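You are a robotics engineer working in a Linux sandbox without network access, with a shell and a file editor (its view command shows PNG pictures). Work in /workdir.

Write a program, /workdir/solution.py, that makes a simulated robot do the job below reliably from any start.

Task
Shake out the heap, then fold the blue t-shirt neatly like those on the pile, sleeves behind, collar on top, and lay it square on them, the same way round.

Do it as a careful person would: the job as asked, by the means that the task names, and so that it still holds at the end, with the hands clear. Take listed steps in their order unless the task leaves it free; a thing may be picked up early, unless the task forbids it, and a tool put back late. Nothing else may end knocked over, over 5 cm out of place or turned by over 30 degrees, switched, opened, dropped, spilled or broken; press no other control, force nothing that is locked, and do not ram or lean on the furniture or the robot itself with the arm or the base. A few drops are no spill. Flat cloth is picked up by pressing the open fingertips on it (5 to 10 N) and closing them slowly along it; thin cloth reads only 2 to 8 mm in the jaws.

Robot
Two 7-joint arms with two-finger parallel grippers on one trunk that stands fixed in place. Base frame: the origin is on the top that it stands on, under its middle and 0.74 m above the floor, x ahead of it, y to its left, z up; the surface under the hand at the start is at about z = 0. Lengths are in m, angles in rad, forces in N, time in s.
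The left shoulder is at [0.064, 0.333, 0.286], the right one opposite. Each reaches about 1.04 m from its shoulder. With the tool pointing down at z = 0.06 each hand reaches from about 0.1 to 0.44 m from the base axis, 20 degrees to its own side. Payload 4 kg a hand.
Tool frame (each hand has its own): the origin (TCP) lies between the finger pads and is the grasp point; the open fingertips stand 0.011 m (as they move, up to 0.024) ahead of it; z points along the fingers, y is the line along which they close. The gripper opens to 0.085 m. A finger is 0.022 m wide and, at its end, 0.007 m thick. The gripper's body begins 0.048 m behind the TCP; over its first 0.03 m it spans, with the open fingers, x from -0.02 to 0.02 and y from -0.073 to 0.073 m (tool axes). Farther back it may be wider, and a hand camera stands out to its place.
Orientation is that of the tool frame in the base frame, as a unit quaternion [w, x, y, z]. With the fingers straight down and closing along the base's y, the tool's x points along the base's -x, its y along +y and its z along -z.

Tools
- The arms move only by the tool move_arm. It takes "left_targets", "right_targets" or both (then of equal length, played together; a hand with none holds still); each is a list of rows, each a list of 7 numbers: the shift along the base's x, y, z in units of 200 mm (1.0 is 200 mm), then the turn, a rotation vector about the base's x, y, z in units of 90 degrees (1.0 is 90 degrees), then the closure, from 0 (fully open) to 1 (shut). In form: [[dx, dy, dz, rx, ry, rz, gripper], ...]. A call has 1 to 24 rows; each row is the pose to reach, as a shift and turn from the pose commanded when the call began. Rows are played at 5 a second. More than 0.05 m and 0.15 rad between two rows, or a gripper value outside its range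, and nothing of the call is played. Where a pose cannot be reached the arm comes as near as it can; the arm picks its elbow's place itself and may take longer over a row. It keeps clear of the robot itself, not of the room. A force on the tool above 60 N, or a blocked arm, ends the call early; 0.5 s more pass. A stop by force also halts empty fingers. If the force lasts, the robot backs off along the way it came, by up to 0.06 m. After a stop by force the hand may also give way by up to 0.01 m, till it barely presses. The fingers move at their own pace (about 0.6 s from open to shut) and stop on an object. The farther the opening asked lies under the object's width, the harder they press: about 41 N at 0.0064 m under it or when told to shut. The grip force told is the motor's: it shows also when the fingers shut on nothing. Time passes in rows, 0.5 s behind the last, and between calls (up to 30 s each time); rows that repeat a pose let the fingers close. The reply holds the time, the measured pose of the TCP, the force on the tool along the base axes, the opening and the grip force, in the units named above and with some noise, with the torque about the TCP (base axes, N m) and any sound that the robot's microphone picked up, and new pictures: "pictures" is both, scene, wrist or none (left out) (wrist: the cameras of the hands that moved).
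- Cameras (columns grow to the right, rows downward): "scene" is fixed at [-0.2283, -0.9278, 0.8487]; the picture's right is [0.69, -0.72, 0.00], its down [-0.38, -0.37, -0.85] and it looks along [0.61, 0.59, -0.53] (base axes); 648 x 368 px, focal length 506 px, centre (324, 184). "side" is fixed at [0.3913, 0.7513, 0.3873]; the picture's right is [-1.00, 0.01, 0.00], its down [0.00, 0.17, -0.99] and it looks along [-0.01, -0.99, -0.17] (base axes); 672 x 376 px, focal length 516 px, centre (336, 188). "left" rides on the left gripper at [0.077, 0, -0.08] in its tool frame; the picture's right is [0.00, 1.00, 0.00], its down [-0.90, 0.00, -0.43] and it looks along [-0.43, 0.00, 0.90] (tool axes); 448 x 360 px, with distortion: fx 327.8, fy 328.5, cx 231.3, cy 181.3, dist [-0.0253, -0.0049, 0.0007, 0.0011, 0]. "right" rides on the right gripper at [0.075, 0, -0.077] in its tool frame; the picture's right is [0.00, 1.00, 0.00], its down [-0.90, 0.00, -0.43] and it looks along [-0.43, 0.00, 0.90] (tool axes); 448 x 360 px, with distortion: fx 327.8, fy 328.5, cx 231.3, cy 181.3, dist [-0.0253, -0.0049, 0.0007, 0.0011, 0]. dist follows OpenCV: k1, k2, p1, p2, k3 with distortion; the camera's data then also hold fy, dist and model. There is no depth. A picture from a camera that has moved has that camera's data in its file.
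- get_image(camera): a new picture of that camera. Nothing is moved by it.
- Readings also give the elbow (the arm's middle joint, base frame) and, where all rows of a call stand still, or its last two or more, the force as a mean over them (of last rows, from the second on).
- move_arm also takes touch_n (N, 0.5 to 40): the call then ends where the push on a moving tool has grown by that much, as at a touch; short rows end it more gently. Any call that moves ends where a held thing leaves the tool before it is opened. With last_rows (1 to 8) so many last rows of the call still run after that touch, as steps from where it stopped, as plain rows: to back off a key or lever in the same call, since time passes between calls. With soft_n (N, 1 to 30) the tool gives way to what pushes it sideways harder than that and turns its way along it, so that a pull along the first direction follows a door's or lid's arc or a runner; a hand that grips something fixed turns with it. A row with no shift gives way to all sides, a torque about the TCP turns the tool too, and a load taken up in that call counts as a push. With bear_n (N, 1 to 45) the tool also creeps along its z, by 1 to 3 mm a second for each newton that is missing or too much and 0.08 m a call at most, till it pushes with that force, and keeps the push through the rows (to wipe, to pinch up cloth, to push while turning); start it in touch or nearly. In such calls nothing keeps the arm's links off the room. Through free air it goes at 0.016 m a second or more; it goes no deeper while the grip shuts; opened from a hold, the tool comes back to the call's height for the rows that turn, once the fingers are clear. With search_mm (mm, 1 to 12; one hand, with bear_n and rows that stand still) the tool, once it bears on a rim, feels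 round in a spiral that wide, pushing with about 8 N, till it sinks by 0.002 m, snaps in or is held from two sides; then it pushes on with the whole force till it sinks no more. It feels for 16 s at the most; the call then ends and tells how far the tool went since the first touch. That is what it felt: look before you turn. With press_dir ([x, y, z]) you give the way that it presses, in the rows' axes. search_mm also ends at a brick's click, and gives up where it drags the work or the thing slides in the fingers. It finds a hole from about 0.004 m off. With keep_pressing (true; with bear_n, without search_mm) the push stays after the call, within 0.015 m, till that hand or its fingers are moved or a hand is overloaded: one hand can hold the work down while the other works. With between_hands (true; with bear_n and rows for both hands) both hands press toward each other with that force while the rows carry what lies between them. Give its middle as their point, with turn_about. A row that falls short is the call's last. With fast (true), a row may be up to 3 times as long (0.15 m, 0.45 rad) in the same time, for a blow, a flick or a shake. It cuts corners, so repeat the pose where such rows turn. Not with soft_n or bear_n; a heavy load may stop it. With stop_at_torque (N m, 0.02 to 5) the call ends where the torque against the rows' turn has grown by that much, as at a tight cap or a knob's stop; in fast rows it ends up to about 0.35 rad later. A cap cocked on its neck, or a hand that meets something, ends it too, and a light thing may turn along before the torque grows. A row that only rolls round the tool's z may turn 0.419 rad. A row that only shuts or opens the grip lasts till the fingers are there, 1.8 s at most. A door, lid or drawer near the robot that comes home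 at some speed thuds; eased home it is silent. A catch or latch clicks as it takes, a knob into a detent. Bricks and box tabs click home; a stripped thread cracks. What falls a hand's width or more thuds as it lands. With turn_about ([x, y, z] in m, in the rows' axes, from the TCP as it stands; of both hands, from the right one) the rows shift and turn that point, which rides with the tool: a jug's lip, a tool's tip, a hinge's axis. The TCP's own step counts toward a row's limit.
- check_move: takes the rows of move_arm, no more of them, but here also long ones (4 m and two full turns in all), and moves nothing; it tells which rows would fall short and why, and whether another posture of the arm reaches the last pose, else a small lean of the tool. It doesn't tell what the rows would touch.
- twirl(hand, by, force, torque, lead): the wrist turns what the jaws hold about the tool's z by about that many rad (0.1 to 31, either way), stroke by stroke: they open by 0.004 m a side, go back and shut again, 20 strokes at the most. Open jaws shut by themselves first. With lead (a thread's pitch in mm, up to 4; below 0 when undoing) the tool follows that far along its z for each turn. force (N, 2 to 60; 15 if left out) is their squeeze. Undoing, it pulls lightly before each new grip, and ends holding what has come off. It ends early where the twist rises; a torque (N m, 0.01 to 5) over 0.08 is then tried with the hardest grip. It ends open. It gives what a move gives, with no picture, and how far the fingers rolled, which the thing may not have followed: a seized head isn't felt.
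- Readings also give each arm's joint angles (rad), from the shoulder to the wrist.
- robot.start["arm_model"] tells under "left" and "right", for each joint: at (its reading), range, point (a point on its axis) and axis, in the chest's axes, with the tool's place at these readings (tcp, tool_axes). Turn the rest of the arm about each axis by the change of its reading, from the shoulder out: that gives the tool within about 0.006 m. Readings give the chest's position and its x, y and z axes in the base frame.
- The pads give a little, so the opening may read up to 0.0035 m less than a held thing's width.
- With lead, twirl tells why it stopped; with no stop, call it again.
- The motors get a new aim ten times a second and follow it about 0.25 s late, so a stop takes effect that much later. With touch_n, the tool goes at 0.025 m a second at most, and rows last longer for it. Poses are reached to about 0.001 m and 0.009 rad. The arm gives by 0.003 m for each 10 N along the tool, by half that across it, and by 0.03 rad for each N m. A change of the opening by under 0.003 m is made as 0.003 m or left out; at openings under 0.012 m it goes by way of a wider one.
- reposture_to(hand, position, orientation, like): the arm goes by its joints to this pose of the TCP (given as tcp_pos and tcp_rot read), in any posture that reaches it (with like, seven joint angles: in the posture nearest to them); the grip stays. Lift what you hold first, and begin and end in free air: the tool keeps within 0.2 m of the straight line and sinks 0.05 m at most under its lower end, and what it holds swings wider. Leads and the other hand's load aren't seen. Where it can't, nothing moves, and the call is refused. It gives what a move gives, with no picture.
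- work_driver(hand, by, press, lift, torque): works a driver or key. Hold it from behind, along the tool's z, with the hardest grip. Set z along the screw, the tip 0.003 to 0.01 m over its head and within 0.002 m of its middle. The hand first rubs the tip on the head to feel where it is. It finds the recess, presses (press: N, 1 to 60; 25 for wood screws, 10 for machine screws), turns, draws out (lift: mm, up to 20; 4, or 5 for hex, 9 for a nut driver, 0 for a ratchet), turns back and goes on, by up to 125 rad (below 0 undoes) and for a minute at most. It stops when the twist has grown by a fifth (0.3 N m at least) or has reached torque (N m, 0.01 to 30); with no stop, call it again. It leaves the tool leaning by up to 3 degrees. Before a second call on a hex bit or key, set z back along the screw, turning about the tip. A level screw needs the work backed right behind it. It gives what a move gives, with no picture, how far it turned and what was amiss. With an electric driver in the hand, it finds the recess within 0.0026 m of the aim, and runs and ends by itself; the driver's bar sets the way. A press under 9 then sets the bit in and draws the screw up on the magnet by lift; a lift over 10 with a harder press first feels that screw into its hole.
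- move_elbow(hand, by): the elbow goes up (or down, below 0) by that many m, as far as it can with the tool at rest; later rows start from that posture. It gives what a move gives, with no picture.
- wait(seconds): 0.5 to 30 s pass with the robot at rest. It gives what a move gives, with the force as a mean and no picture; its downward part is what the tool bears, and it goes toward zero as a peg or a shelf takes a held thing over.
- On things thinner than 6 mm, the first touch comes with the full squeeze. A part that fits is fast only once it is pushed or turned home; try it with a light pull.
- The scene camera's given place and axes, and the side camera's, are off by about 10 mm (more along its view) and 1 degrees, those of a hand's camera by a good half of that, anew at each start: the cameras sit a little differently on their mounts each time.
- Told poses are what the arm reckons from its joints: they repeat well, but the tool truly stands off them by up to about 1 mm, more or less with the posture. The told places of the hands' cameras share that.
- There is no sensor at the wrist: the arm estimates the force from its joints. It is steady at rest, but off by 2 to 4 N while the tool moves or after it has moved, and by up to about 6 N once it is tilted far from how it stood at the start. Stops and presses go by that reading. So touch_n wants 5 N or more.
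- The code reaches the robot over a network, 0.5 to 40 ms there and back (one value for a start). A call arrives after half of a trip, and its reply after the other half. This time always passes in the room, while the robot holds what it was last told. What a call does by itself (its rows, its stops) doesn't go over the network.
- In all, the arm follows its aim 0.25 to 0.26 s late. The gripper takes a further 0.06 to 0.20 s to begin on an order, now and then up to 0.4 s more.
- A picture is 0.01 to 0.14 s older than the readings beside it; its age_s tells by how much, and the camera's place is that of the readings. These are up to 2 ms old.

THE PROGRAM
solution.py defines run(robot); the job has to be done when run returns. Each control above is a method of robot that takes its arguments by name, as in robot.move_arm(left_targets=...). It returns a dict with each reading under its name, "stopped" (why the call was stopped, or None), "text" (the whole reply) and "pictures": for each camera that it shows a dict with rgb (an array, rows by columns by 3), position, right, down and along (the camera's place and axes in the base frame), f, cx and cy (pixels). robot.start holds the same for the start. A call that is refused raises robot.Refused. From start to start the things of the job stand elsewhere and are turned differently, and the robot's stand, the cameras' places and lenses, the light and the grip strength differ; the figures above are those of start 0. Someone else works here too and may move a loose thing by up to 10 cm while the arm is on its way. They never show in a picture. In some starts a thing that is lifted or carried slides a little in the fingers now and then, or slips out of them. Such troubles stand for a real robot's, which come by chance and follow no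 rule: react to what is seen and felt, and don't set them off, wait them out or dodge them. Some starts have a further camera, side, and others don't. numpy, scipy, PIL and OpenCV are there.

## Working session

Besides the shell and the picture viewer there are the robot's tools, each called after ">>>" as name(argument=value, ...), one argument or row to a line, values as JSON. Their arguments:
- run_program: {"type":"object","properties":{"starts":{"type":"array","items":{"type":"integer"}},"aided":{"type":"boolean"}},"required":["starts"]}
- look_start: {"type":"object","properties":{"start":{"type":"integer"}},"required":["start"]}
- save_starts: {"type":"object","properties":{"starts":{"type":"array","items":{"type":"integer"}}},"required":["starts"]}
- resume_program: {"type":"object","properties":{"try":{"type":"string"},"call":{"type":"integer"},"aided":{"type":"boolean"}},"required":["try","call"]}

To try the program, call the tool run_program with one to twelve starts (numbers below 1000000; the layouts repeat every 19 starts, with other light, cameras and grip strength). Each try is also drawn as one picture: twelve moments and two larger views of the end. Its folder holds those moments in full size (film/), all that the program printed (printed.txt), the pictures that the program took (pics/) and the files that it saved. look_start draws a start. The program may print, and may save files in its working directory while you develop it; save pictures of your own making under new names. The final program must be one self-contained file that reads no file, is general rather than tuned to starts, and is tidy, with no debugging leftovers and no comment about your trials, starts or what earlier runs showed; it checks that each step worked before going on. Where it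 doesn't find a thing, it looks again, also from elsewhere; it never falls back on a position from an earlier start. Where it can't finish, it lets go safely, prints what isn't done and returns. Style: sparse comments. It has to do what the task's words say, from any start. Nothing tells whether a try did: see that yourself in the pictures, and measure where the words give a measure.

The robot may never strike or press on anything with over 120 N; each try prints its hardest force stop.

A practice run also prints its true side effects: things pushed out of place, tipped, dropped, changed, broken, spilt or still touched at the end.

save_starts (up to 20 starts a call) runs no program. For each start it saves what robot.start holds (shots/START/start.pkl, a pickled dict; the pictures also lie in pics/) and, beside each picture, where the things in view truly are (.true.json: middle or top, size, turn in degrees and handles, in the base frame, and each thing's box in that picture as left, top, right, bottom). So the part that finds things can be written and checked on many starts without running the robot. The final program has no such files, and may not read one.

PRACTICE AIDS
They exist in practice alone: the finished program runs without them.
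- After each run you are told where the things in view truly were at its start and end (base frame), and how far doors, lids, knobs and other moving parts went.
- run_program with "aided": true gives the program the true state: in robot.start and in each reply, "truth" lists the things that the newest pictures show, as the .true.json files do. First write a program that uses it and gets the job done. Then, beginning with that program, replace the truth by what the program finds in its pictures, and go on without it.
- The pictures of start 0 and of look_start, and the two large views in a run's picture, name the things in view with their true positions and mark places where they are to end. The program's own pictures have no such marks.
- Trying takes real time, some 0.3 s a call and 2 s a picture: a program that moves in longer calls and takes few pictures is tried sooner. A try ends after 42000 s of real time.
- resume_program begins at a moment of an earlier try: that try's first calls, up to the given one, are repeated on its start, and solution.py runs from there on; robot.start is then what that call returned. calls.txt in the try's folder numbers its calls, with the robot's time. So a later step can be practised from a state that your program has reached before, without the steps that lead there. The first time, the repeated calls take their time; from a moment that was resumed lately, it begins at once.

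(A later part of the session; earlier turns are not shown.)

```bash
cd /workdir; cat src/15_cloth.py src/20_arms.py
```

```text
# ---------------------------------------------------------------- cloth in pictures

@dataclass
class Frame:
    """Coordinates on the table: v runs along the axis, toward the collar, and u to its left."""
    origin: np.ndarray
    axis: np.ndarray

    def at(self, u, v):
        return self.origin + np.multiply.outer(u, across(self.axis)) + np.multiply.outer(v, self.axis)

    def local(self, xy):
        return (xy - self.origin) @ np.array([across(self.axis), self.axis]).T

    def moved(self, u, v, turn=0.0):
        return Frame(self.at(u, v), unit(bearing(self.axis) + turn))


def detail(image):
    shade = np.log(image.mean(-1) + 8)
    return cv2.GaussianBlur(shade, (0, 0), 0.7) - cv2.GaussianBlur(shade, (0, 0), 7)


def shrunk(mask, cells):
    kernel = cv2.getStructuringElement(cv2.MORPH_ELLIPSE, (2 * cells + 1,) * 2)
    return cv2.erode(mask.astype(np.uint8), kernel) > 0


def cloth_in(image, valid):
    blue = blueness(cv2.GaussianBlur(image, (0, 0), 0.6))
    split = 0.12
    for _ in range(3):
        cloth, rest = blue[valid & (blue > split)], blue[valid & (blue <= split)]
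        if min(len(cloth), len(rest)) > 200:
            split = np.clip(0.55 * np.median(cloth) + 0.45 * np.median(rest), 0.05, 0.25)
    return valid & (blue > split)


def peak(scores):
    """The best score of a map and its place, to a part of a cell."""
    _, best, _, (x, y) = cv2.minMaxLoc(scores)
    if not (0 < x < scores.shape[1] - 1 and 0 < y < scores.shape[0] - 1):
        return -1.0, np.array([x, y], float)
    lines = scores[y, x - 1:x + 2], scores[y - 1:y + 2, x]
    return best, np.array([x, y]) + [0.5 * (a - c) / min(a - 2 * b + c, -1e-6) for a, b, c in lines]


class Spots:
    """Spots on the cloth that were found again in several pictures."""

    def __init__(self, views, centre, z, doubt, reach):
        self.views, self.z, self.trust = list(views), z, 0.0012 / doubt
        grid, half = Grid.around(centre, 0.2, 0.0012), 13
        reach = int(reach / grid.cell)
        layers = [view.from_above(grid, z) for view in views]
        images = [detail(image) for image, _ in layers]
        inner = [shrunk(ndimage.binary_fill_holes(cloth_in(*layer)) & layer[1], half) for layer in layers]
        border = np.pad(np.ones(np.subtract(grid.shape, 2 * (half + reach + 1)), bool), half + reach + 1)
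        first = np.argmax([mask.sum() for mask in inner])
        corners = cv2.goodFeaturesToTrack(images[first], 50, 0.01, 9, mask=(inner[first] & border).astype(np.uint8), blockSize=9)
        corners = np.zeros((0, 2), int) if corners is None else corners[:, 0].astype(int)
        places, found = np.zeros((len(corners), len(views), 2)), np.zeros((len(corners), len(views)))
        for (k, (x, y)), (j, image) in itertools.product(enumerate(corners), enumerate(images)):
            patch, window = (picture[y - r:y + r + 1, x - r:x + r + 1] for picture, r in ((images[first], half), (image, half + reach)))
            scores = cv2.matchTemplate(window, patch, cv2.TM_CCOEFF_NORMED)
            score, shift = peak(scores)
            places[k, j] = shift - reach + (x, y)
            rival = cv2.circle(scores, tuple(shift.round().astype(int)), 4, -1.0, -1).max()
            found[k, j] = score > max(0.6, rival + 0.08) and inner[j][int(places[k, j, 1]), int(places[k, j, 0])]
        points = at_height(grid.place(places), z)[found.sum(1) > 1]
        self.found = found[found.sum(1) > 1]
        self.rays = np.stack([direction(points[:, j] - view.position) @ view.axes.T for j, view in enumerate(views)], 1)

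    def meet(self, mount):
        """Where the rays to each spot meet, and by how much they miss it and it misses the likely height."""
        origins = np.array([view.correct(mount).position for view in self.views])
        rays = np.einsum('svi,vij->svj', self.rays, np.array([view.axes for view in self.views]))
        normal = self.found[..., None, None] * (np.eye(3) - rays[..., None] * rays[..., None, :])
        level = np.diag([0, 0, self.trust ** 2])
        points = np.linalg.solve(normal.sum(1) + level, (normal @ origins[..., None]).sum(1) + level[:, 2:] * self.z)
        misses = normal @ (points[:, None] - origins[..., None])
        return points[..., 0], np.append(misses, self.trust * (points[:, 2] - self.z))


def calibrate(bundles, mount):
    """The camera's shift and turn on its mount that make its pictures agree; its place along its view stays."""
    def misses(trial):
        meetings = [spots.meet(np.insert(trial, 2, mount[2])) for spots in bundles]
        parts = [np.arcsinh(miss / 0.0012) / np.sqrt(len(points) + 10) for points, miss in meetings]
        return np.concatenate(parts + [trial / ([0.007] * 2 + [0.015] * 3)])

    return np.insert(optimize.least_squares(misses, np.delete(mount, 2), x_scale=0.005, max_nfev=30).x, 2, mount[2])


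def trace(*lines, mirror=True):
    """Points (u, v) along the given lines and their mirror images."""
    points = np.concatenate([np.linspace(a, b, int(length(np.subtract(b, a)) / 0.008) + 1, endpoint=False)
                             for line in lines for a, b in zip(line, line[1:])])
    return np.vstack([points, points * [-1, 1]]) if mirror else points


class Shape:
    """The cloth that some pictures show, laid on the plane at height z."""

    def __init__(self, views, grid, z, newest=False):
        """Cloth is where no picture shows bare table; with `newest`, where the last one to see a place does not."""
        self.grid = grid
        self.seen, self.marks, bare, bright = np.zeros((4, *grid.shape), bool)
        for view in views:
            image, valid = view.from_above(grid, z)
            blue = cloth_in(image, valid)
            table = valid & ~ndimage.binary_fill_holes(blue)
            self.seen |= valid
            self.marks |= valid & ~table & ~blue & (image[..., 0] > np.median(image[blue, 0] if blue.any() else 0))
            bare = bare & ~(newest & valid) | table
            if table.any():
                bright |= valid & (image.mean(-1) > 0.4 * np.median(image[table]))
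        self.mask, self.dark = ndimage.binary_fill_holes(self.seen & ~bare), self.seen & ~bright

    def without(self, polygon):
        """Treat an area as unseen."""
        self.seen = self.seen & ~self.grid.fill(polygon)
        self.mask = self.mask & self.seen
        return self

    def patches(self, mask, least):
        labels, count = ndimage.label(~shrunk(~shrunk(mask, 2), 2))
        sizes = np.bincount(labels.ravel())[1:] * self.grid.cell ** 2
        return [ndimage.binary_fill_holes(labels == k + 1) for k in np.argsort(-sizes) if sizes[k] > least]

    def keep(self, patch):
        self.mask = self.mask & patch
        return self

    @property
    def points(self):
        return self.grid.xy[self.mask]

    def prints(self):
        """The middles of the bright parts of all prints that show."""
        marks = self.marks & shrunk(self.mask, 3)
        labels, count = ndimage.label(~shrunk(~marks, round(0.012 / self.grid.cell)))
        groups = [self.grid.xy[marks & (labels == k + 1)] for k in range(count)]
        return [np.median(spots, axis=0) for spots in groups if len(spots) * self.grid.cell ** 2 > 0.0003]

    def print_centre(self, near, radius):
        return next((centre for centre in self.prints() if length(centre - near) < radius), None)

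    def fit(self, outline, near=None, around=None):
        """The frame in which an outline lies best on the cloth's edge, and the share of it that does."""
        distance, known = self.grid.distance(self.mask), shrunk(self.seen, 3).astype(np.float32)
        middle = outline.mean(0)
        u, v = (outline - middle).T

        def gaps(pose):
            axis = unit(pose[..., 2:])
            xy = pose[..., None, :2] + u[:, None] * across(axis) + v[:, None] * axis
            return np.abs(self.grid.read(distance, xy)), self.grid.read(known, xy)

        def cost(pose, scale=0.003):
            gap, weight = gaps(pose)
            return (weight * np.log1p((gap / scale) ** 2) + (1 - weight) * 1.5).mean(-1)

        if near is None:
            step, depth = round(0.012 / self.grid.cell), np.hypot(u, v).min()
            centres = self.grid.xy[::step, ::step][np.abs(distance[::step, ::step] + depth - 0.005) < 0.022]
            centres = centres if around is None else centres[length(centres - around) < 0.05]
            seeds = np.array([[*centre, turn] for centre in centres for turn in np.arange(60) * 6 * DEG])
            if not len(seeds):
                return None, 0.0
            costs = cost(seeds, 0.008).reshape(-1, 4, 15).swapaxes(0, 1).reshape(4, -1)
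            seeds = seeds.reshape(-1, 4, 15, 3).swapaxes(0, 1).reshape(4, -1, 3)[np.arange(4), costs.argmin(1)]
        else:
            shifts = itertools.product(*[np.arange(-5, 6) * 0.01] * 2, np.arange(-3, 4) * 4 * DEG)
            seeds = np.array([*near.at(*middle), bearing(near.axis)]) + list(shifts)
            seeds = seeds[[cost(seeds, 0.008).argmin()]]
        simplex = np.vstack([np.zeros(3), np.diag([0.005, 0.005, 0.04])])
        pose = min((optimize.minimize(cost, seed, method='Nelder-Mead', options=dict(initial_simplex=seed + simplex))
                    for seed in seeds), key=lambda result: result.fun).x
        gap, weight = gaps(pose)
        return Frame(pose[:2], unit(pose[2])).moved(*-middle), np.mean(weight * (gap < 0.007)) / max(weight.mean(), 0.8)

    def oversize(self, outline, frame):
        """By what part the cloth looks larger than an outline that lies on its edge."""
        distance = self.grid.distance(self.mask)

        def gaps(change):
            return self.grid.read(distance, frame.moved(*change[:3]).at(*(outline * (1 + change[3])).T))

        return optimize.least_squares(gaps, np.zeros(4), loss='soft_l1', f_scale=0.002, x_scale=[1, 1, 10, 10]).x[3]

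    def sides(self, frame, rows):
        """How far the cloth reaches to the left and to the right at each v."""
        u, v = frame.local(self.points).T
        bands = np.abs(v - np.asarray(rows)[:, None]) < 0.006
        return np.where(bands, u, -1).max(1), np.where(bands, -u, -1).max(1)

    def ends(self, frame, low, high):
        """The least and the greatest v of the cloth between two u."""
        u, v = frame.local(self.points).T
        inside = v[(u > low) & (u < high)]
        return np.percentile(inside, [0.3, 99.7]) if len(inside) else np.zeros(2)
# ---------------------------------------------------------------- arms
# A pose is [x, y, z, yaw, pitch, roll, opening]. The place is that of the fingertips, yaw is the
# bearing of the camera's side of the hand, and pitch leans the wrist toward that side.

WIDEST = 0.085
HAND_SPHERES = np.array([
    [0, 0, -0.26, 0.047], [0, 0, -0.21, 0.047], [0, 0, -0.16, 0.047], [0.055, 0, -0.16, 0.033],
    [0, 0, -0.11, 0.042], [0.083, 0, -0.09, 0.028], [-0.05, 0, -0.1, 0.022],
    [0, 0.038, -0.06, 0.026], [0, -0.038, -0.06, 0.026], [0, 0.008, -0.005, 0.014], [0, -0.008, -0.005, 0.014]])
SPREAD = np.array([0, 0, 0, 0, 0, 0, 0, 0.12, -0.12, 0.5, -0.5])
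RADII = np.concatenate([[0.06, 0.065, 0.075, 0.065, 0.055, 0.055], HAND_SPHERES[:, 3]])
MARGIN = 0.012
SWAY = 0.02 * (np.arange(len(RADII)) == 2)
JOINT_MARGINS = np.array([0.04, 0.1, 0.1, 0, 0.1, 0.08, 0.28])
SWINGS = np.outer([0, 0.2, -0.2, 0.45, -0.45, 0.75, -0.75], [1, 0, 1, 0, 0, 0, 0])
TOLERABLE, AIRBORNE = 4.0, 0.095
TILTS = np.vstack([[0, 0], 14 * DEG * unit(np.arange(4) * 90 * DEG), 28 * DEG * unit(np.arange(8) * 45 * DEG)])


def tip_length(opening):
    return 0.024 - 0.013 * (opening / WIDEST) ** 2.6


def tool_axes(pose):
    cy, cp, cr = np.moveaxis(np.cos(pose[..., 3:6]), -1, 0)
    sy, sp, sr = np.moveaxis(np.sin(pose[..., 3:6]), -1, 0)
    return np.stack([cy * cp, sy * cp, -sp,
                     sy * cr - cy * sp * sr, -sy * sp * sr - cy * cr, -cp * sr,
                     -cy * sp * cr - sy * sr, cy * sr - sy * sp * cr, -cp * cr], -1).reshape(cy.shape + (3, 3))


def tool_point(pose):
    return pose[..., :3] - tip_length(pose[..., 6:]) * tool_axes(pose)[..., 2, :]


def make_poses(xy, z, closing, lean=(0.0, 0.0), opening=0.0):
    """Poses whose jaws close along the bearing `closing`, the wrist leaning along the vector `lean`."""
    xy, lean = np.asarray(xy, float), np.asarray(lean, float)
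    yaw = np.asarray(closing) + np.pi / 2
    parts = xy[..., 0], xy[..., 1], z, yaw, dot(lean, unit(yaw)), dot(lean, unit(np.asarray(closing))), opening
    return np.stack(np.broadcast_arrays(*parts), -1)


def raised(pose, by, opening=None):
    pose = pose + np.multiply.outer(by, np.eye(7)[2])
    if opening is not None:
        pose[..., 6] = opening
    return pose


def lowest(path):
    return path[:, 2] < path[:, 2].min() + 0.005


def efforts(path):
    """How many plain rows each step of a path takes."""
    turns = Rotation.from_matrix(tool_axes(path))
    return np.maximum(length(np.diff(tool_point(path), axis=0)) / 0.047, (turns[1:].inv() * turns[:-1]).magnitude() / 0.142)


def subdivide(steps):
    """Moments along a path, counted in its poses, that cut each step into so many parts, rounded up."""
    return np.concatenate([k + np.arange(1, n + 1) / n for k, n in enumerate(np.ceil(steps + 1e-6))])


def blend(clock, count):
    """The weights that give the poses of a path at such moments."""
    return np.maximum(1 - np.abs(np.subtract.outer(clock, np.arange(count))), 0)


def excess(value):
    return (np.maximum(value, 0) / 0.003) ** 2


def soften(strain):
    return 2 * np.sqrt(strain + 1) - 2


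class Arm:
    """One arm, reckoned with its elbow up unless the elbow's place is given."""

    def __init__(self, start, hand):
        model, chest, origin = start['arm_model'][hand], np.array(start['chest axes']), start['chest position']
        self.at, self.limits = np.array(model['at']), np.array(model['range'])[:, 1]
        self.points, self.axes = model['point'] @ chest + origin, direction(model['axis'] @ chest)
        self.tcp, self.tool = model['tcp'] @ chest + origin, model['tool_axes'] @ chest
        self.base, self.sense = self.points[0, :2], np.sign(self.axes[0, 2])
        self.shoulder = np.append(self.base, self.points[1, 2])
        self.upper, self.fore, self.hand = length(np.diff([*self.points[1::2], self.tcp], axis=0))

    def skeleton(self, pose):
        axes = tool_axes(pose)
        tcp = pose[..., :3] - tip_length(pose[..., 6:]) * axes[..., 2, :]
        wrist = tcp - self.hand * axes[..., 2, :]
        span = length(wrist - self.shoulder)[..., None]
        along = (wrist - self.shoulder) / span
        out = np.minimum((span ** 2 + self.upper ** 2 - self.fore ** 2) / (2 * span), self.upper)
        up = direction(np.eye(3)[2] - along * along[..., 2:])
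        return axes, tcp, wrist, self.shoulder + out * along + np.sqrt(self.upper ** 2 - out ** 2) * up

    def azimuth(self, pose):
        return bearing(self.skeleton(pose)[2][..., :2] - self.base)

    def body(self, pose, elbow=None):
        """Centres of the spheres that cover the arm, and how far it is beyond its joints' limits."""
< truncated lines 308-429 >
...   steps = np.diff(bends * scale, axis=1)
            slope = slope * slack + 2 * bends - 2 * stiffness * scale * np.diff(steps, axis=1, prepend=0, append=0)
            return strains[0].sum() + (bends ** 2).sum() + stiffness * (steps ** 2).sum(), slope.ravel()

        result = optimize.minimize(cost, np.zeros(slack.size), jac=True, method='L-BFGS-B',
                                   options=dict(maxfun=90, ftol=1e-4))
        paths = paths + result.x.reshape(slack.shape) * slack
        return Plan(paths, tuple(hands), self.together(mix @ paths).max(), result.fun / paths.shape[1])

    def grips(self, hand, track):
        """The two ways round in which a hand can follow a track."""
        flipped = track * [1, 1, 1, 1, -1, -1, 1] + np.eye(7)[3] * np.pi
        return np.array([self.arms[hand].untwisted(poses) for poses in (track, flipped)])

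    def sketch(self, tracks, hands=None):
        """Ways to share one or two tracks between the hands, as (rough cost, paths, hands), best first."""
        frames = np.arange(len(tracks[0]))
        tilts = np.zeros((len(TILTS), 1, len(frames), 7))
        tilts[..., 4:6] = TILTS[:, None, None]
        tilts[:, :, lowest(tracks[0]), 5] = 0
        ways = {}
        for hand in hands or HANDS:
            poses = np.concatenate([self.grips(hand, track) for track in tracks])
            price = dot(tilts, tilts) / (12 * DEG) ** 2
            best = (soften(self.alone(hand, poses + tilts)[1]) + price).argmin(0)
            ways[hand] = list(zip(poses, poses + tilts[best, 0, frames], price[best, 0, frames].mean(1)))
        options = []
        for chosen in [hands] if hands else itertools.permutations(HANDS, len(tracks)):
            lists = [ways[hand][2 * chosen.index(hand):][:2] if hand in chosen else
                     [(np.tile(self.rest[hand], (len(frames), 1)),) * 2 + (0,)] for hand in HANDS]
            options += [(*map(np.array, zip(*pair)), chosen) for pair in itertools.product(*lists)]
        strains = soften(self.together(np.stack([option[1] for option in options], 1))).mean(1)
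        return sorted(((strain + prices.sum(), paths, chosen)
                       for strain, (paths, _, prices, chosen) in zip(strains, options)), key=lambda option: option[0])

    def plan(self, tracks, hands=None, tries=3):
        """The best paths along one or two tracks."""
        plans = []
        for _, paths, chosen in self.sketch(tracks, hands)[:tries]:
            plans.append(self.relax(paths, chosen))
            if plans[-1].cost < 0.3:
                break
        return min(plans, key=lambda plan: plan.cost)

    def amend(self, plan, tracks):
        """The same grips, taken through other places."""
        paths = plan.paths.copy()
        for hand, poses in zip(plan.hands, tracks):
            paths[HANDS.index(hand), :, :3] = poses[:, :3]
        return self.relax(paths, plan.hands)

    def tuck(self, plan, least=8 * DEG):
        """After the pinch both hands lean farther outward by the same angle; that rolls the cloth's sides in."""
        paths = plan.paths.copy()
        outward = np.sign(dot(unit(paths[:, 1, 3]), paths[:, 1, :2] - paths[::-1, 1, :2]))[:, None]
        rolls = outward * (paths[..., 4] - paths[:, 1:2, 4])
        rolls[:, 4:] = np.maximum(rolls[:, 4:], least)
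        rolls[:, TOP:] = rolls[:, LAY].max()
        paths[..., 4] = paths[:, 1:2, 4] + outward * rolls
        return self.relax(paths, plan.hands, give=4 * DEG)

    def route(self, starts, ends):
        """A way through free air for both hands, from random trees grown at its two ends."""
        arms, random = list(self.arms.values()), np.random.default_rng(0)
        first, last = (np.array([arm.polar(pose) for arm, pose in zip(arms, pair)]) for pair in (starts, ends))
        allowed = TOLERABLE / 2 + 1.5 * self.together(np.stack([starts, ends], 1)).max()

        def poses(states):
            return np.array([arm.cartesian(states[..., k, :]) for k, arm in enumerate(arms)])

        def far(a, b):
            return length((a - b) * [0.5, 1, 1, 0.2, 0.35, 0.35, 0]).max(-1)

        def free(a, b):
            return self.together(poses(np.linspace(a, b, 32))).max(0) < allowed

        def extent(way):
            return sum(map(far, way, way[1:]))

        trees, ways = ([[first]], [[last]]), [[first, last]] if free(first, last) else []
        for spread in np.linspace(0.3, 1.3, 50):
            if len(ways) > 25 or ways and min(map(extent, ways)) < (1 + spread) * far(first, last) + 0.1:
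                break
            shares = np.clip(random.uniform(-0.5, 1.5, (80, 2, 1)) + random.normal(0, spread / 4, (80, 2, 7)), 0, 1)
            vias = first + shares * (last - first) + spread * random.normal(0, [0.35, 0.08, 0.06, 0.4, 0.2, 0.2, 0], (80, 2, 7))
            vias[..., 2] = np.maximum(vias[..., 2], np.minimum(first, last)[:, 2])
            vias = vias[(self.together(poses(vias)) < TOLERABLE / 4) & (vias[..., 1] > 0.12).all(1)][:40]
            if not len(vias):
                continue
            links = []
            for tree in trees:
                tips = np.array([chain[-1] for chain in tree])
                nearest = far(vias[:, None], tips).argmin(1)
                links.append([tree[k] + [via] if good else None for k, via, good in zip(nearest, vias, free(tips[nearest], vias))])
                tree.extend(filter(None, links[-1]))
            ways += [out + back[-2::-1] for out, back in zip(*links) if out and back]
        if not ways:
            raise Blocked('no free way')
        way = min(ways, key=extent)
        return poses(np.concatenate([np.linspace(a, b, int(far(a, b) / 0.01) + 2)[1:] for a, b in zip(way, way[1:])]))

    def choose_rests(self, work):
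        """Poses in which each hand waits, out of the camera's sight of the work."""
        for hand, arm in self.arms.items():
            toward = bearing(work - arm.base)
            turn, radius, z, pitch = (a.ravel() for a in np.meshgrid(
                np.arange(-70, 71, 10) * DEG, (0.22, 0.27, 0.32), (0.25, 0.33, 0.41), (-0.3, 0, 0.3)))
            xy = arm.base + radius[:, None] * unit(toward + turn)
            poses = np.column_stack([xy, z, toward + turn, pitch, 0 * z, 0 * z])
            centres, strain = self.alone(hand, poses)
            nearness = np.maximum(0.46 - 0.4 * np.minimum(centres[..., 2], 0.5) - length(centres[..., :2] - work), 0).max(-1)
            room = np.maximum((centres[..., :2] @ self.wall[0] + RADII).max(-1) + 0.05 - self.wall[1], 0)
            between = np.maximum(0.42 - length(xy - self.arms[other(hand)].base), 0)
            self.rest[hand] = poses[np.argmin(strain + 30 * (nearness + room + between) + 2 * np.abs(turn) + np.abs(pitch) - 3 * radius)]


class Body:
    """Drives the robot and keeps the poses that it was last told."""

    def __init__(self, robot):
        self.robot, self.reading = robot, robot.start
        self.planner = Planner(robot.start)
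        self.pose, self.pinching = {}, set()
        for hand, arm in self.planner.arms.items():
            yaw = bearing(robot.start[hand + '_tcp_pos'][:2] - arm.base) + arm.sense * self.joints(hand)[6]
            self.pose[hand] = self.measured(hand, yaw, self.width(hand))

    def joints(self, hand):
        return np.array(self.reading[hand + '_joint angles'])

    def width(self, hand):
        return float(np.clip(self.reading[hand + '_grip_width'], 0, WIDEST))

    def measured(self, hand, near_yaw, opening):
        turn = Rotation.from_quat(np.roll(self.reading[hand + '_tcp_rot'], -1))
        tips = self.reading[hand + '_tcp_pos'] + turn.apply([0, 0, tip_length(opening)])
        yaw, pitch, roll = (turn * Rotation.from_euler('x', np.pi)).as_euler('ZYX')
        return np.array([*tips, near_yaw + wrap(yaw - near_yaw), pitch, roll, opening])

    def play(self, paths, **options):
        """Move hands through poses, together; tell why they stopped, if they did."""
        try:
            self.move(paths, **options)
        except Blocked as reason:
            return str(reason)
        return None

    def move(self, paths, fast=False, smooth=False, patience=2, **options):
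        paths = {hand: np.vstack([self.pose[hand], path]) for hand, path in paths.items()}
        steps = np.max([efforts(path) for path in paths.values()], 0) / (3 if fast else 1) + 1e-6
        if smooth:
            total = np.append(0, np.cumsum(steps))
            clock = np.interp(np.linspace(0, total[-1], int(total[-1] * 1.02) + 2)[1:], total, np.arange(len(total)))
        else:
            clock = subdivide(steps * 1.02)
        rows = {hand: blend(clock, len(path)) @ path for hand, path in paths.items()}
        while rows:
            count = self.safe_rows({hand: poses[:24] for hand, poses in rows.items()})
            targets = {hand + '_targets': self.targets(hand, poses[:count]) for hand, poses in rows.items()}
            self.reading = self.robot.move_arm(**targets, **options, **({'fast': True} if fast else {}))
            stopped, short = self.reading['stopped'], 'out of reach' in self.reading['text']
            for hand, poses in rows.items():
                aim = poses[count - 1]
                self.pose[hand] = self.measured(hand, aim[3], aim[6]) if stopped or short else aim
            if stopped:
                raise Blocked(stopped)
            if short:
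                done = np.argmin(sum(length(poses[:count, :4] - self.pose[hand][:4]) for hand, poses in rows.items()))
                self.catch_up({hand: poses[done:] for hand, poses in rows.items()}, patience, **options)
                return
            rows = {hand: poses[count:] for hand, poses in rows.items() if count < len(poses)}

    def catch_up(self, rows, patience, **options):
        """After a pose that fell short, bring the elbows up and go on."""
        if patience:
            for hand, arm in self.planner.arms.items():
                if self.pose[hand][2] > AIRBORNE:
                    self.reposture(hand, arm.joints(self.pose[hand]))
                else:
                    self.reading = self.robot.move_elbow(hand=hand, by=0.2)
            self.move(rows, patience=patience - 1, **options)
        elif max(length(poses[-1, :3] - self.pose[hand][:3]) for hand, poses in rows.items()) > 0.012:
            raise Blocked('a pose is out of reach')

    def safe_rows(self, rows):
        """The elbows wander as the hands move: set them if need be, and tell how many rows can go after that."""
        count = max(map(len, rows.values()))
        paths = np.array([rows.get(hand, [self.pose[hand]] * count) for hand in HANDS])
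        airborne = np.all([poses[:, 2] > AIRBORNE for poses in rows.values()], 0)
        stops = [k for k in range(3, count) if airborne[k - 1]] + [count]
        for attempt in range(3):
            trouble = self.planner.rehearse(paths, [self.joints(hand)[None] for hand in HANDS])[0, 0]
            if attempt == 2 or not trouble[:stops[0]].any() or not self.swing_elbows(paths, stops[0]):
                return max((stop for stop in stops if not trouble[:stop].any()), default=stops[0])

    def swing_elbows(self, paths, stop):
        """Take the postures from which the paths keep clearest, above all till the stop; tell if any changed."""
        postures = []
        for hand, arm in self.planner.arms.items():
            pose = self.pose[hand]
            swung = arm.follow(arm.joints(pose) + SWINGS, np.array([pose] * 3))[0][:, -1]
            postures.append(np.vstack([self.joints(hand), *swung[:len(swung) * (pose[2] > AIRBORNE)]]))
        trouble = self.planner.rehearse(paths, postures)
        left, right = (np.append(0, 1 + np.abs(SWINGS[:len(joints) - 1, 0])) for joints in postures)
        costs = trouble[..., :stop].sum(-1) + 0.15 * (trouble > 0).sum(-1) + left[:, None] + right
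        best = np.unravel_index(costs.argmin(), costs.shape)
        for hand, joints, k in zip(HANDS, postures, best):
            if k:
                self.reposture(hand, joints[k])
        return any(best)

    def reposture(self, hand, joints):
        """Swing an elbow with the hand where it is, in small steps if it holds cloth."""
        pose, now = self.pose[hand], self.joints(hand)
        steps = 1 + int(np.abs(joints - now).max() / 0.6) * (hand in self.pinching)
        quaternion = np.roll(Rotation.from_matrix(tool_axes(pose).T).as_quat(), 1).tolist()
        with contextlib.suppress(self.robot.Refused):
            for like in np.linspace(now, joints, steps + 1)[1:].tolist():
                self.reading = self.robot.reposture_to(hand=hand, position=tool_point(pose).tolist(),
                                                       orientation=quaternion, like=like)
                if self.reading['stopped']:
                    self.pose[hand] = self.measured(hand, pose[3], pose[6])
                    raise Blocked(self.reading['stopped'])

    def targets(self, hand, poses):
        turns = Rotation.from_matrix(np.swapaxes(tool_axes(poses), 1, 2) @ tool_axes(self.pose[hand]))
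        return np.column_stack([(tool_point(poses) - tool_point(self.pose[hand])) / 0.2,
                                turns.as_rotvec() / (np.pi / 2), np.clip(1 - poses[:, 6] / WIDEST, 0, 1)]).tolist()

    def travel(self, goals):
        """Go through free air; a hand with no goal goes to its rest."""
        starts = np.array([self.pose[hand] for hand in HANDS])
        ends = np.array([goals.get(hand, self.planner.rest[hand]) for hand in HANDS])
        self.move(dict(zip(HANDS, self.planner.route(starts, ends))), smooth=True)

    def holds(self, hand):
        return hand in self.pinching and self.pose[hand][6] == 0 and self.width(hand) > 0.0012

    def pinch(self, plan):
        """From above the cloth, press the open fingertips on it and close them along it."""
        paths = plan.part([1, 1, 2])
        for poses in paths.values():
            poses[2, 3:6] = poses[0, 3:6]
            poses[:, 2] += np.array([0.018, 0, 0]) + 0.009 * abs(np.sin(poses[0, 4]))
        self.move({hand: poses[:2] for hand, poses in paths.items()})
        self.pinching |= set(paths)
        self.move({hand: poses[2] for hand, poses in paths.items()})

    def release(self, ends):
        """Open the fingers, draw back along them and rise; `ends` gives the opened and the risen pose."""
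        opening, leaving = {}, {}
        for hand, (opened, risen) in ends.items():
            held = self.pose[hand].copy()
            opened = np.concatenate([opened[:3], held[3:6], opened[6:]])
            held[2] = opened[2] = opened[2] + opened[6] / 2 * abs(np.sin(held[5])) + 0.009 * abs(np.sin(held[4]))
            opening[hand] = np.linspace(held, opened, 3)
            leaving[hand] = [raised(opened - np.append(0.03 * tool_axes(opened)[2], np.zeros(4)), 0.01), risen]
        self.play(opening)
        self.pinching -= set(ends)
        self.play(leaving)
```

```bash
cd /workdir; cat src/30_eye.py src/40_tracks.py
```

```text
# ---------------------------------------------------------------- looking

class Eye:
    """The right hand's camera."""

    def __init__(self, body):
        self.body, self.mount, self.bundles = body, np.zeros(6), []
        self.lens = View(body.robot.start['pictures']['right'])
        axes = tool_axes(body.pose['right'])
        self.offset = axes @ (self.lens.position - tool_point(body.pose['right']))
        self.turn = self.lens.axes @ axes.T

    def view(self, picture, hand):
        body, second = self.body, other(hand)
        beside = body.planner.arms[second].body(body.pose[second], np.array(body.reading[second + '_elbow']))[0]
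        view = View(picture).correct(self.mount * (hand == 'right'))
        return view.hide_fingers().hide_spheres(beside, RADII)

    def snap(self, hand='right'):
        return self.view(self.body.robot.get_image(camera=hand)['pictures'][hand], hand)

    def learn(self, views, centre, z, doubt):
        """Refine the camera's mount on cloth at about height z; tell the height found, if any."""
        spots = Spots(views, centre, z, doubt, reach=0.015 if self.bundles else 0.035)
        if len(spots.found) < 10:
            return None
        self.bundles.append(spots)
        return self.adjust()

    def adjust(self, ahead=0.0):
        """Refine the mount, with the camera so much farther along its view; tell the newest spots' height."""
        self.mount = calibrate(self.bundles, self.mount + ahead * np.eye(6)[2])
        return np.median(self.bundles[-1].meet(self.mount)[0][:, 2])

    def vantages(self, target, heights):
        """Poses within reach from which the target lies ahead of the fingers."""
        planner = self.body.planner
        yaw, pitch, roll, z, aim = (a.ravel() for a in np.meshgrid(
            np.arange(-180, 180, 15) * DEG, (-0.3, -0.1, 0.1, 0.3), (-0.25, 0, 0.25), heights, (0.1, 0.3)))
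        poses = np.column_stack([0 * z, 0 * z, z, yaw, pitch, roll, z * 0 + WIDEST])
        ray = np.einsum('nj,nji->ni', at_height(np.column_stack([0 * aim, -aim]), 1.0) @ self.turn, tool_axes(poses))
        camera = tool_point(poses) + self.offset @ tool_axes(poses)
        poses[:, :2] = target - (camera - ray * (camera[:, 2:] / ray[:, 2:]))[:, :2]
        azimuth = planner.arms['right'].azimuth(poses)
        poses[:, 3] = azimuth + wrap(yaw - azimuth)
        strain = planner.together((planner.rest['left'], poses))
        usable = strain < strain.min() + 0.5
        return poses[usable], -direction(ray)[usable, 2]

    def sees(self, poses, points):
        axes = tool_axes(poses)
        camera = tool_point(poses) + self.offset @ axes
        local = (at_height(points, 0.0) - camera[:, None]) @ np.swapaxes(self.turn @ axes, 1, 2)
        x, y = np.moveaxis(local[..., :2] / np.maximum(local[..., 2:], 1e-3), -1, 0)
        return (np.abs(x) < 0.62) & (y > -0.51) & ((y < 0.06) | (np.abs(x) < 0.19) & (y < 0.4))

    def look(self, points, heights=(0.36, 0.44), most=3, least=1, apart=0.0):
        """Pictures that together show all the points; the last may stand apart, to tell heights."""
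        poses, steepness = self.vantages(points.mean(0), heights)
        cameras = tool_point(poses) + self.offset @ tool_axes(poses)
        seen, unseen, views = self.sees(poses, points), np.ones(len(points)), []
        novelty, merit = np.ones(len(poses)), 0.8 * steepness - 0.2 * poses[:, 2]
        for _ in range(most + 2):
            if len(views) == most or len(views) >= least and not unseen.any():
                break
            score = merit + seen @ (unseen + 0.3) / len(points) + 0.3 * novelty
            if apart and len(views) == most - 1:
                score += np.minimum(length((cameras - views[0].position)[:, :2]) / apart, 1)
            k = np.argmax(score - 0.02 * np.abs(poses[:, 3] - self.body.pose['right'][3]))
            novelty = np.minimum(novelty, np.abs(wrap(poses[:, 3] - poses[k, 3])) / 2)
            try:
                self.body.travel({'right': poses[k]})
            except Blocked:
                merit[np.abs(poses[:, 3] - poses[k, 3]) < 0.6] -= 1
                continue
            views.append(self.snap())
            unseen *= ~seen[k]
        return views


def disc(centre, radius):
    points = Grid.around(centre, radius, radius / 6).xy.reshape(-1, 2) + radius / 12
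    return points[length(points - centre) < radius]


# ---------------------------------------------------------------- the shirt and its handling
# The shirt's frame has its origin in the middle of the hem; the pile's in its own middle.

BODY_HALF, BODY_LENGTH, SLEEVE_SPAN, SLEEVE_LINE = 0.143, 0.385, 0.42, 0.27
SIDE = [(0.145, 0.025), (0.146, 0.2)]
COLLAR = [(0, 0.374), (0.025, 0.375), (0.048, 0.385), (0.068, 0.371)]
SHOULDER = [(0.068, 0.371), (0.14, 0.339)]
HEM_OUTLINE = trace([(0, 0), (BODY_HALF, 0), (0.146, 0.16)])
OPEN_OUTLINE = trace(SIDE, COLLAR, SHOULDER)
LEFT_OUTLINE = np.vstack([trace(COLLAR), trace(SIDE, SHOULDER, mirror=False)])
PILE_OUTLINE = trace([(0, 0.087), (0.02, 0.088), (0.0455, 0.095), (0.0575, 0.085), (0.084, 0.0665),
                      (0.083, -0.078), (0.0735, -0.089), (0.04, -0.095), (0, -0.097)])
PILE_HALF, PILE_SIZE = np.array([0.085, 0.096]), np.array([0.18, 0.2])
OPEN_AREA = trace([(0, 0), (BODY_HALF, 0), (BODY_HALF, 0.2), (0.175, 0.24), (0.175, 0.32), (0.05, BODY_LENGTH)],
                  [(0, 0.1), (0.07, 0.1)], [(0, 0.25), (0.07, 0.25)])[::4]

PRESSED, PINCH = -0.001, 0.04
# The second fold drags the shirt and so unrolls the first a little; both open again while they hang.
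FOLDS = {-1: dict(line=0.066, lift=0.125, back=0.125, pull=0.008),
         1: dict(line=0.076, lift=0.105, back=0.11, pull=0.012)}
HALFWAY, HALF_GRIP, HALF_PINCH, SHOULDER_LINE = 0.186, 0.048, 0.05, 0.333
SPLAY, FOLD_END = 10 * DEG, -0.076
HALF_LAY = [(0.205, 0.2), (0.079, 0.096), (0.025, 0.06), (0, 0.022)]
RISE, TOP, DIP, LAY = slice(3, 8), 7, 8, slice(9, 13)


def track(pinch, held, opened, hover=0.1):
    """All poses of one hand: above the cloth, on it, shut, holding it, opened and risen."""
    return np.vstack([raised(pinch, np.array([hover, 0])), raised(pinch, 0, 0), held, opened, raised(opened, 0.08)])


def drape(pinches, end, rise, lay, lean=(0, 0), splay=(0, 0), smooth=False):
    """Lift the cloth by two pinches and lay it down, moving along the axis of `end` up to its origin.

    The first pinch ends on the left. `rise` holds (share of the way, height, span), `lay` (way to go, height).
    """
    middle, chord = pinches[:, :2].mean(0), pinches[0, :2] - pinches[1, :2]
    turn = wrap(bearing(across(end.axis)) - bearing(chord))
    _, top, span = rise[-1]
    share, heights, spans = np.array([*rise, (1, top - 0.08, span), *[(1, z, span) for _, z in lay]]).T
    laid = [0] * (len(rise) + 1) + [lay[0][0] - way for way, _ in lay]
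    middles = middle + np.outer(share, end.at(0, -lay[0][0]) - middle) + np.outer(laid, end.axis)
    outward, tracks = unit(bearing(chord) + share * turn), []
    for pinch, sign, ahead, aside in zip(pinches, (1, -1), lean, splay):
        closing = pinch[3] - np.pi / 2
        squaring = wrap(2 * (bearing(end.axis) - closing - turn)) / 2
        leaning = np.outer([0] * 7 + [0.4, 0.9, 1], ahead * end.axis) + sign * aside * outward
        held = make_poses(middles + sign * outward * spans[:, None] / 2, heights, closing + share * (turn + squaring), leaning)
        opened = raised(held[-1], -heights[-1] if smooth else 0.002, pinch[6] if smooth else 0.035)
        opened[:2] += smooth * pinch[6] / 2 * end.axis
        first = make_poses(pinch[:2], pinch[2], closing, sign * aside * outward[0], pinch[6])
        tracks.append(track(first, held, opened, hover=0.12))
    return tracks


def ascent(drop, span):
    top = drop + 0.07
    return [(0, 0.05, span), (0.12, 0.14, span), (0.4, 0.6 * top + 0.05, span), (0.7, 0.9 * top, span), (1, top, span)]


def descent(drop, lead):
    return [(drop + lead, drop + 0.025), (0.45 * drop, 0.55 * drop), (0.025, 0.05), (0, 0.012)]


def farthest_ends(points):
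    hull = cv2.convexHull(points.astype(np.float32))[:, 0]
    spans = length(hull[:, None] - hull)
    return hull[list(np.unravel_index(spans.argmax(), spans.shape))]


def edge_ends(points, avoid):
    """The ends of a long side of the cloth, far from a place; None if it has no long side."""
    corners = cv2.approxPolyDP(cv2.convexHull(points.astype(np.float32)), 0.018, True)[:, 0]
    edges = np.stack([corners, np.roll(corners, 1, axis=0)], 1)
    edges = edges[length(edges[:, 0] - edges[:, 1]) > 0.22]
    return edges[length(edges.mean(1) - avoid).argmax()] if len(edges) else None


def sleeve_ends(points, logo):
    """The print lies between the sleeves: their ends, if the cloth reaches out that far on both sides of it."""
    bands = [points[np.abs((points - logo) @ across(axis)) < 0.03] for axis in unit(np.arange(36) * 5 * DEG)]
    ends = np.array([farthest_ends(band) for band in bands])
    reach = length(ends - logo).min(1)
    return ends[reach.argmax()] if reach.max() > 0.175 else None


def end_pinches(shape, ends, flip=False):
    """Pinches at two ends of the cloth, in the order that lays its bulk down again with the same side up."""
    points, distance = shape.points, shape.grid.distance(shape.mask)
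    first, second = (points[(length(points - end) < 0.08) & ((points - end) @ outward > -0.015)].mean(0)
                     for end, outward in zip(ends, direction(ends - ends[::-1])))
    if ((points.mean(0) - first) @ across(first - second) < 0) != flip:
        ends = ends[::-1]
    pinches = []
    for end, outward in zip(ends, direction(ends - ends[::-1])):
        twists = np.arange(-15, 16, 5) * DEG
        closings = bearing(outward) + np.pi / 2 + twists
        places = points[length(points - end) < 0.06]
        aim = end + 0.015 * direction(places[length(places - end) < 0.025].mean(0) - end)
        tips = np.stack([a * PINCH / 2 * unit(closings) - b * outward for a in (1, -1) for b in (0, 0.008)])
        bare = np.maximum(shape.grid.read(distance, places[:, None, None] + tips, outside=1).max(1) + 0.001, 0)
        costs = (length(places - aim) - 0.5 * places @ outward)[:, None] + 3 * bare + 0.012 * np.abs(twists)
        place, twist = np.unravel_index(costs.argmin(), costs.shape)
        pinches.append(make_poses(places[place], PRESSED, closings[twist], opening=PINCH))
    return np.array(pinches)


def hung_area(span, drop):
    half = min(span / 2, BODY_HALF)
    return trace([(0, -0.02), (half, -0.02), (half, 0.75 * drop), (span / 2 - 0.01, drop), (0, drop + 0.01)])[::4]


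def hang_tracks(pinches, place, span, drop):
    """Hang the cloth and lay it down again; if the span grows, that comes last, high above the table."""
    chord = length(pinches[0, :2] - pinches[1, :2])
    rise = ascent(drop, span)
    if span > chord + 0.03:
        slack, top = max(chord, 0.23), max(drop + 0.07, 0.42)
        rise = [(0, 0.05, chord), (0.1, 0.16, slack), (0.45, 0.34, slack), (1, top, slack), (1, top, span)]
    return drape(pinches, place.moved(0, drop), rise, descent(drop, 0.05))


def hem_tracks(hem, place, inset=0.027):
    u = 0.124 * np.array([-1, 1])
    pinches = make_poses(hem.at(u, inset + 0 * u), PRESSED, bearing(hem.axis), opening=PINCH)
    gathered = inset + PINCH / 2
    drop = BODY_LENGTH - gathered
    return drape(pinches, place.moved(0, gathered, np.pi), ascent(drop, 2 * u[1] + 0.004), descent(drop, 0.04), smooth=True)


def side_tracks(frame, side, hem=0.0, wider=0.0):
    """Lift a side along its fold line and lay it back on its own flap, which so comes to lie behind."""
    fold = FOLDS[side]
    way = np.array([0.3, 0.6, 0.85, 1])
    out = np.concatenate([[-0.015], -fold['back'] * np.array([0.6, 1]), way * (fold['back'] + fold['pull']) - fold['back']])
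    z = fold['lift'] * np.array([0, 0.8, 1, 0.66, 0.33, 0.06, 0]) + [0.03, 0, 0, 0.004, 0.008, 0.011, 0.011]
    u, closing, tracks = fold['line'] + wider, bearing(across(frame.axis)), []
    for v, taut in zip((hem + 0.022, SHOULDER_LINE), (-0.004, 0.004)):
        held = make_poses(frame.at(side * (u + out), v + taut + 0 * out), z, closing)
        pinch = make_poses(frame.at(side * u, v), PRESSED, closing, opening=PINCH)
        tracks.append(track(pinch, held, raised(held[-1], 0.002, 0.03)))
    return tracks


def stack_tracks(frame, pile, top, lean, splay):
    """Lift the strip across its middle, so that it halves itself, and lay it on the pile with the hem below."""
    u = HALF_GRIP * np.array([-1, 1])
    pinches = make_poses(frame.at(u, HALFWAY + 0 * u), PRESSED, bearing(frame.axis), opening=HALF_PINCH)
    end, span, high = pile.moved(0, FOLD_END, np.pi), 2 * HALF_GRIP + 0.005, top + 0.215
    rise = [(0, 0.06, 2 * HALF_GRIP), (0, 0.205, 2 * HALF_GRIP), (0.33, high, span), (0.67, high, span), (1, high, span)]
    return drape(pinches, end, rise, np.add(HALF_LAY, [0, top]), (10 * DEG, lean), (SPLAY, splay))


def lone_track(frame, pile, top, base):
    """The same for a single hand, which carries the strip round its arm's column."""
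    closing, high = bearing(frame.axis), top + 0.215
    pinch = make_poses(frame.at(0, HALFWAY), PRESSED, closing, opening=HALF_PINCH)
    way, z = np.array([(0.17, 0.215), (0.17, 0.178), *HALF_LAY[1:]]).T
    places = pile.at(0 * way, way + FOLD_END)
    first, last = bearing(np.array([pinch[:2], places[0]]) - base)
    turn, shares = last - first + wrap(bearing(pile.axis) - closing - last + first), np.arange(1, 4) / 4
    held = np.vstack([raised(pinch, np.array([0.06, high]), 0),
                      make_poses(base + 0.22 * unit(first + shares * (last - first)), high, closing + shares * turn),
                      make_poses(places, top + z, closing + turn, np.outer([0, 0, 4, 9, 10], -DEG * pile.axis))])
    return track(pinch, held, raised(held[-1], 0.002, 0.035), hover=0.12)
```

```bash
cd /workdir; sed -n 100,232p src/20_arms.py
```

```text
    def azimuth(self, pose):
        return bearing(self.skeleton(pose)[2][..., :2] - self.base)

    def body(self, pose, elbow=None):
        """Centres of the spheres that cover the arm, and how far it is beyond its joints' limits."""
        axes, tcp, wrist, highest = self.skeleton(pose)
        elbow = highest if elbow is None else elbow
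        local = HAND_SPHERES[:, :3] + (SPREAD * pose[..., 6:])[..., None] * np.eye(3)[1]
        links = [elbow + k * (self.shoulder - elbow) for k in (0.55, 0.25)] + \
                [elbow + k * (wrist - elbow) for k in (0, 0.33, 0.66, 1)]
        hand = np.broadcast_to(tcp[..., None, :] + local @ axes, (*elbow.shape[:-1], len(HAND_SPHERES), 3))
        centres = np.concatenate([np.stack(links, -2), hand], -2)
        span, azimuth = length(wrist - self.shoulder), bearing(wrist[..., :2] - self.base)
        bend = np.arccos(np.clip(dot(direction(wrist - elbow), axes[..., 2, :]), -1, 1))
        beyond = (0.262 - span, span - (self.upper + self.fore - 0.02), 0.16 - length(wrist[..., :2] - self.base),
                  0.1 * (bend - self.limits[5] + 0.1), 0.1 * (np.abs(azimuth) - self.limits[0] + 0.04),
                  0.1 * (np.abs(pose[..., 3] - azimuth) - self.limits[6] + 0.4))
        return centres, sum(map(excess, beyond))

    def joints(self, pose):
        axes, _, wrist, elbow = self.skeleton(pose)
        azimuth = self.azimuth(pose)
        upper, fore = (np.arctan2(v[:2] @ unit(azimuth), v[2]) for v in (elbow - self.shoulder, wrist - elbow))
        x, _, z = Rotation.from_euler('ZY', [azimuth, fore]).inv().apply(axes)
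        twist = wrap(2 * bearing(z)) / 2
        bend = np.arctan2(z[:2] @ unit(twist), z[2])
        spin = -bearing(-Rotation.from_euler('ZY', [twist, bend]).inv().apply(x))
        spin = pose[3] - azimuth + wrap(spin - pose[3] + azimuth)
        return np.array([self.sense * azimuth, upper, 0, wrap(fore - upper), -self.sense * twist, bend, self.sense * spin])

    def follow(self, joints, poses):
        """Joint angles and elbows along a path, from several postures; the robot takes the least joint motion."""
        angles, elbows = [], []
        for goal, axes in zip(tool_point(poses).repeat(2, 0), tool_axes(poses).repeat(2, 0)):
            turn, shift, pivots, spins = np.tile(np.eye(3), (len(joints), 1, 1)), 0, [], []
            for point, axis, change in zip(self.points, self.axes, (joints - self.at).T):
                pivots.append(turn @ point + shift)
                spins.append(turn @ axis)
                turn = turn @ Rotation.from_rotvec(np.outer(change, axis)).as_matrix()
                shift = pivots[-1] - turn @ point
            tcp = turn @ self.tcp + shift
            jacobian = np.concatenate([np.cross(spins, tcp - pivots), spins], -1).swapaxes(0, 1)
            miss = np.hstack([goal - tcp, np.cross(self.tool @ turn.swapaxes(1, 2), axes).sum(1) / 2])
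            pull = np.linalg.solve(jacobian.swapaxes(1, 2) @ jacobian + 1e-4 * np.eye(6), miss[..., None])
            joints = joints + np.clip(jacobian @ pull, -0.4, 0.4)[..., 0]
            angles.append(joints)
            elbows.append(pivots[3])
        return np.stack(angles[1::2], 1), np.stack(elbows[1::2], 1)

    def untwisted(self, poses):
        return poses - np.eye(7)[3] * 2 * np.pi * np.round(np.mean(poses[..., 3] - self.azimuth(poses)) / (2 * np.pi))

    def polar(self, pose):
        offset, azimuth = pose[:2] - self.base, self.azimuth(pose)
        return np.array([azimuth + wrap(bearing(offset) - azimuth), length(offset), *pose[2:]])

    def cartesian(self, polar):
        return np.concatenate([self.base + polar[..., 1:2] * unit(polar[..., 0]), polar[..., 2:]], -1)


@dataclass
class Plan:
    paths: np.ndarray
    hands: tuple
    strain: float
    cost: float

    def part(self, frames):
        return {hand: self.paths[HANDS.index(hand), frames] for hand in self.hands}


class Planner:
    """Keeps the arms off the wall, the things on the table and each other."""

    def __init__(self, start):
        self.arms = {hand: Arm(start, hand) for hand in HANDS}
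        self.wall = None
        # Upright cylinders [x, y, radius, top]: the arms' columns, then the mast between them.
        self.posts = np.array([[*arm.base, 0.057, 0.34] for arm in self.arms.values()] +
                              [[0, 0, 0.052, 0.06], [0.045, 0, 0.04, 0.11], [-0.025, 0, 0.04, 0.25], [-0.085, 0, 0.055, 1.0]])
        self.rest = {}

    def alone(self, hand, poses, elbows=None):
        centres, strain = self.arms[hand].body(poses, elbows)
        radii = RADII + MARGIN
        strain = strain + excess(centres[..., :2] @ self.wall[0] + radii + SWAY - self.wall[1]).sum(-1)
        strain = strain + excess(RADII[6:-2] + 0.005 - centres[..., 6:-2, 2]).sum(-1)
        x, y, z = np.moveaxis(centres[..., 2:, None, :], -1, 0)
        beside = np.hypot(x - self.posts[:, 0], y - self.posts[:, 1]) - self.posts[:, 2]
        gaps = np.maximum(beside, z - self.posts[:, 3]).min(-1)
        return centres, strain + excess(np.minimum(radii[2:], 0.057) - gaps).sum(-1)

    def together(self, paths, elbows=(None, None)):
        (left, first), (right, second) = map(self.alone, HANDS, paths, elbows)
        squares = dot(left, left)[..., None] + dot(right, right)[..., None, :] - 2 * left @ np.swapaxes(right, -1, -2)
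        gaps = np.sqrt(np.maximum(squares, 0)) - RADII - RADII[:, None]
        return first + second + excess(MARGIN + 0.008 - gaps).sum((-1, -2))

    def rehearse(self, paths, postures):
        """How much worse than planned each pose turns out, for each pair of first postures."""
        troubles, elbows = [], []
        for arm, path, joints in zip(self.arms.values(), paths, postures):
            angles, elbow = arm.follow(joints, path)
            beyond = np.delete(np.abs(angles) - arm.limits + JOINT_MARGINS, 3, -1)
            troubles.append(excess(0.1 * beyond).sum(-1) + excess(length(elbow - arm.skeleton(path)[3]) - 0.12))
            elbows.append(elbow)
        strain = self.together(paths, (elbows[0][:, None], elbows[1])) + troubles[0][:, None] + troubles[1]
        return np.maximum(soften(strain) - soften(self.together(paths)) - 2, 0)

    def relax(self, paths, hands, give=12 * DEG, stiffness=4.0):
        """Turn and lean the hands till they keep clear; where the fingertips press, both stay level."""
        slack = np.zeros(paths.shape)
        for k in map(HANDS.index, hands):
            slack[k, :, 3:6] = 12 * DEG, give, 12 * DEG
            slack[k, lowest(paths[k]), 3:6] = 8 * DEG, 0.8 * give, 0
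        free = np.argwhere(slack.any(1))
        probes = np.zeros((2, len(free) + 1, 1, 7))
        probes[free[:, 0], np.arange(len(free)) + 1, 0, free[:, 1]] = 1e-5
        scale = slack / np.maximum(slack.max(1, keepdims=True), 1e-9)
        mix = blend(np.append(0, subdivide(length(np.diff(paths[..., :3], axis=1)).max(0) / 0.07)), paths.shape[1])

        def cost(flat):
            bends = flat.reshape(slack.shape)
            strains = self.together((mix @ (paths + bends * slack))[:, None] + probes)
            slope = np.zeros(slack.shape)
            slope[free[:, 0], :, free[:, 1]] = (strains[1:] - strains[0]) @ mix / 1e-5
            steps = np.diff(bends * scale, axis=1)
            slope = slope * slack + 2 * bends - 2 * stiffness * scale * np.diff(steps, axis=1, prepend=0, append=0)
            return strains[0].sum() + (bends ** 2).sum() + stiffness * (steps ** 2).sum(), slope.ravel()

        result = optimize.minimize(cost, np.zeros(slack.size), jac=True, method='L-BFGS-B',
                                   options=dict(maxfun=90, ftol=1e-4))
```

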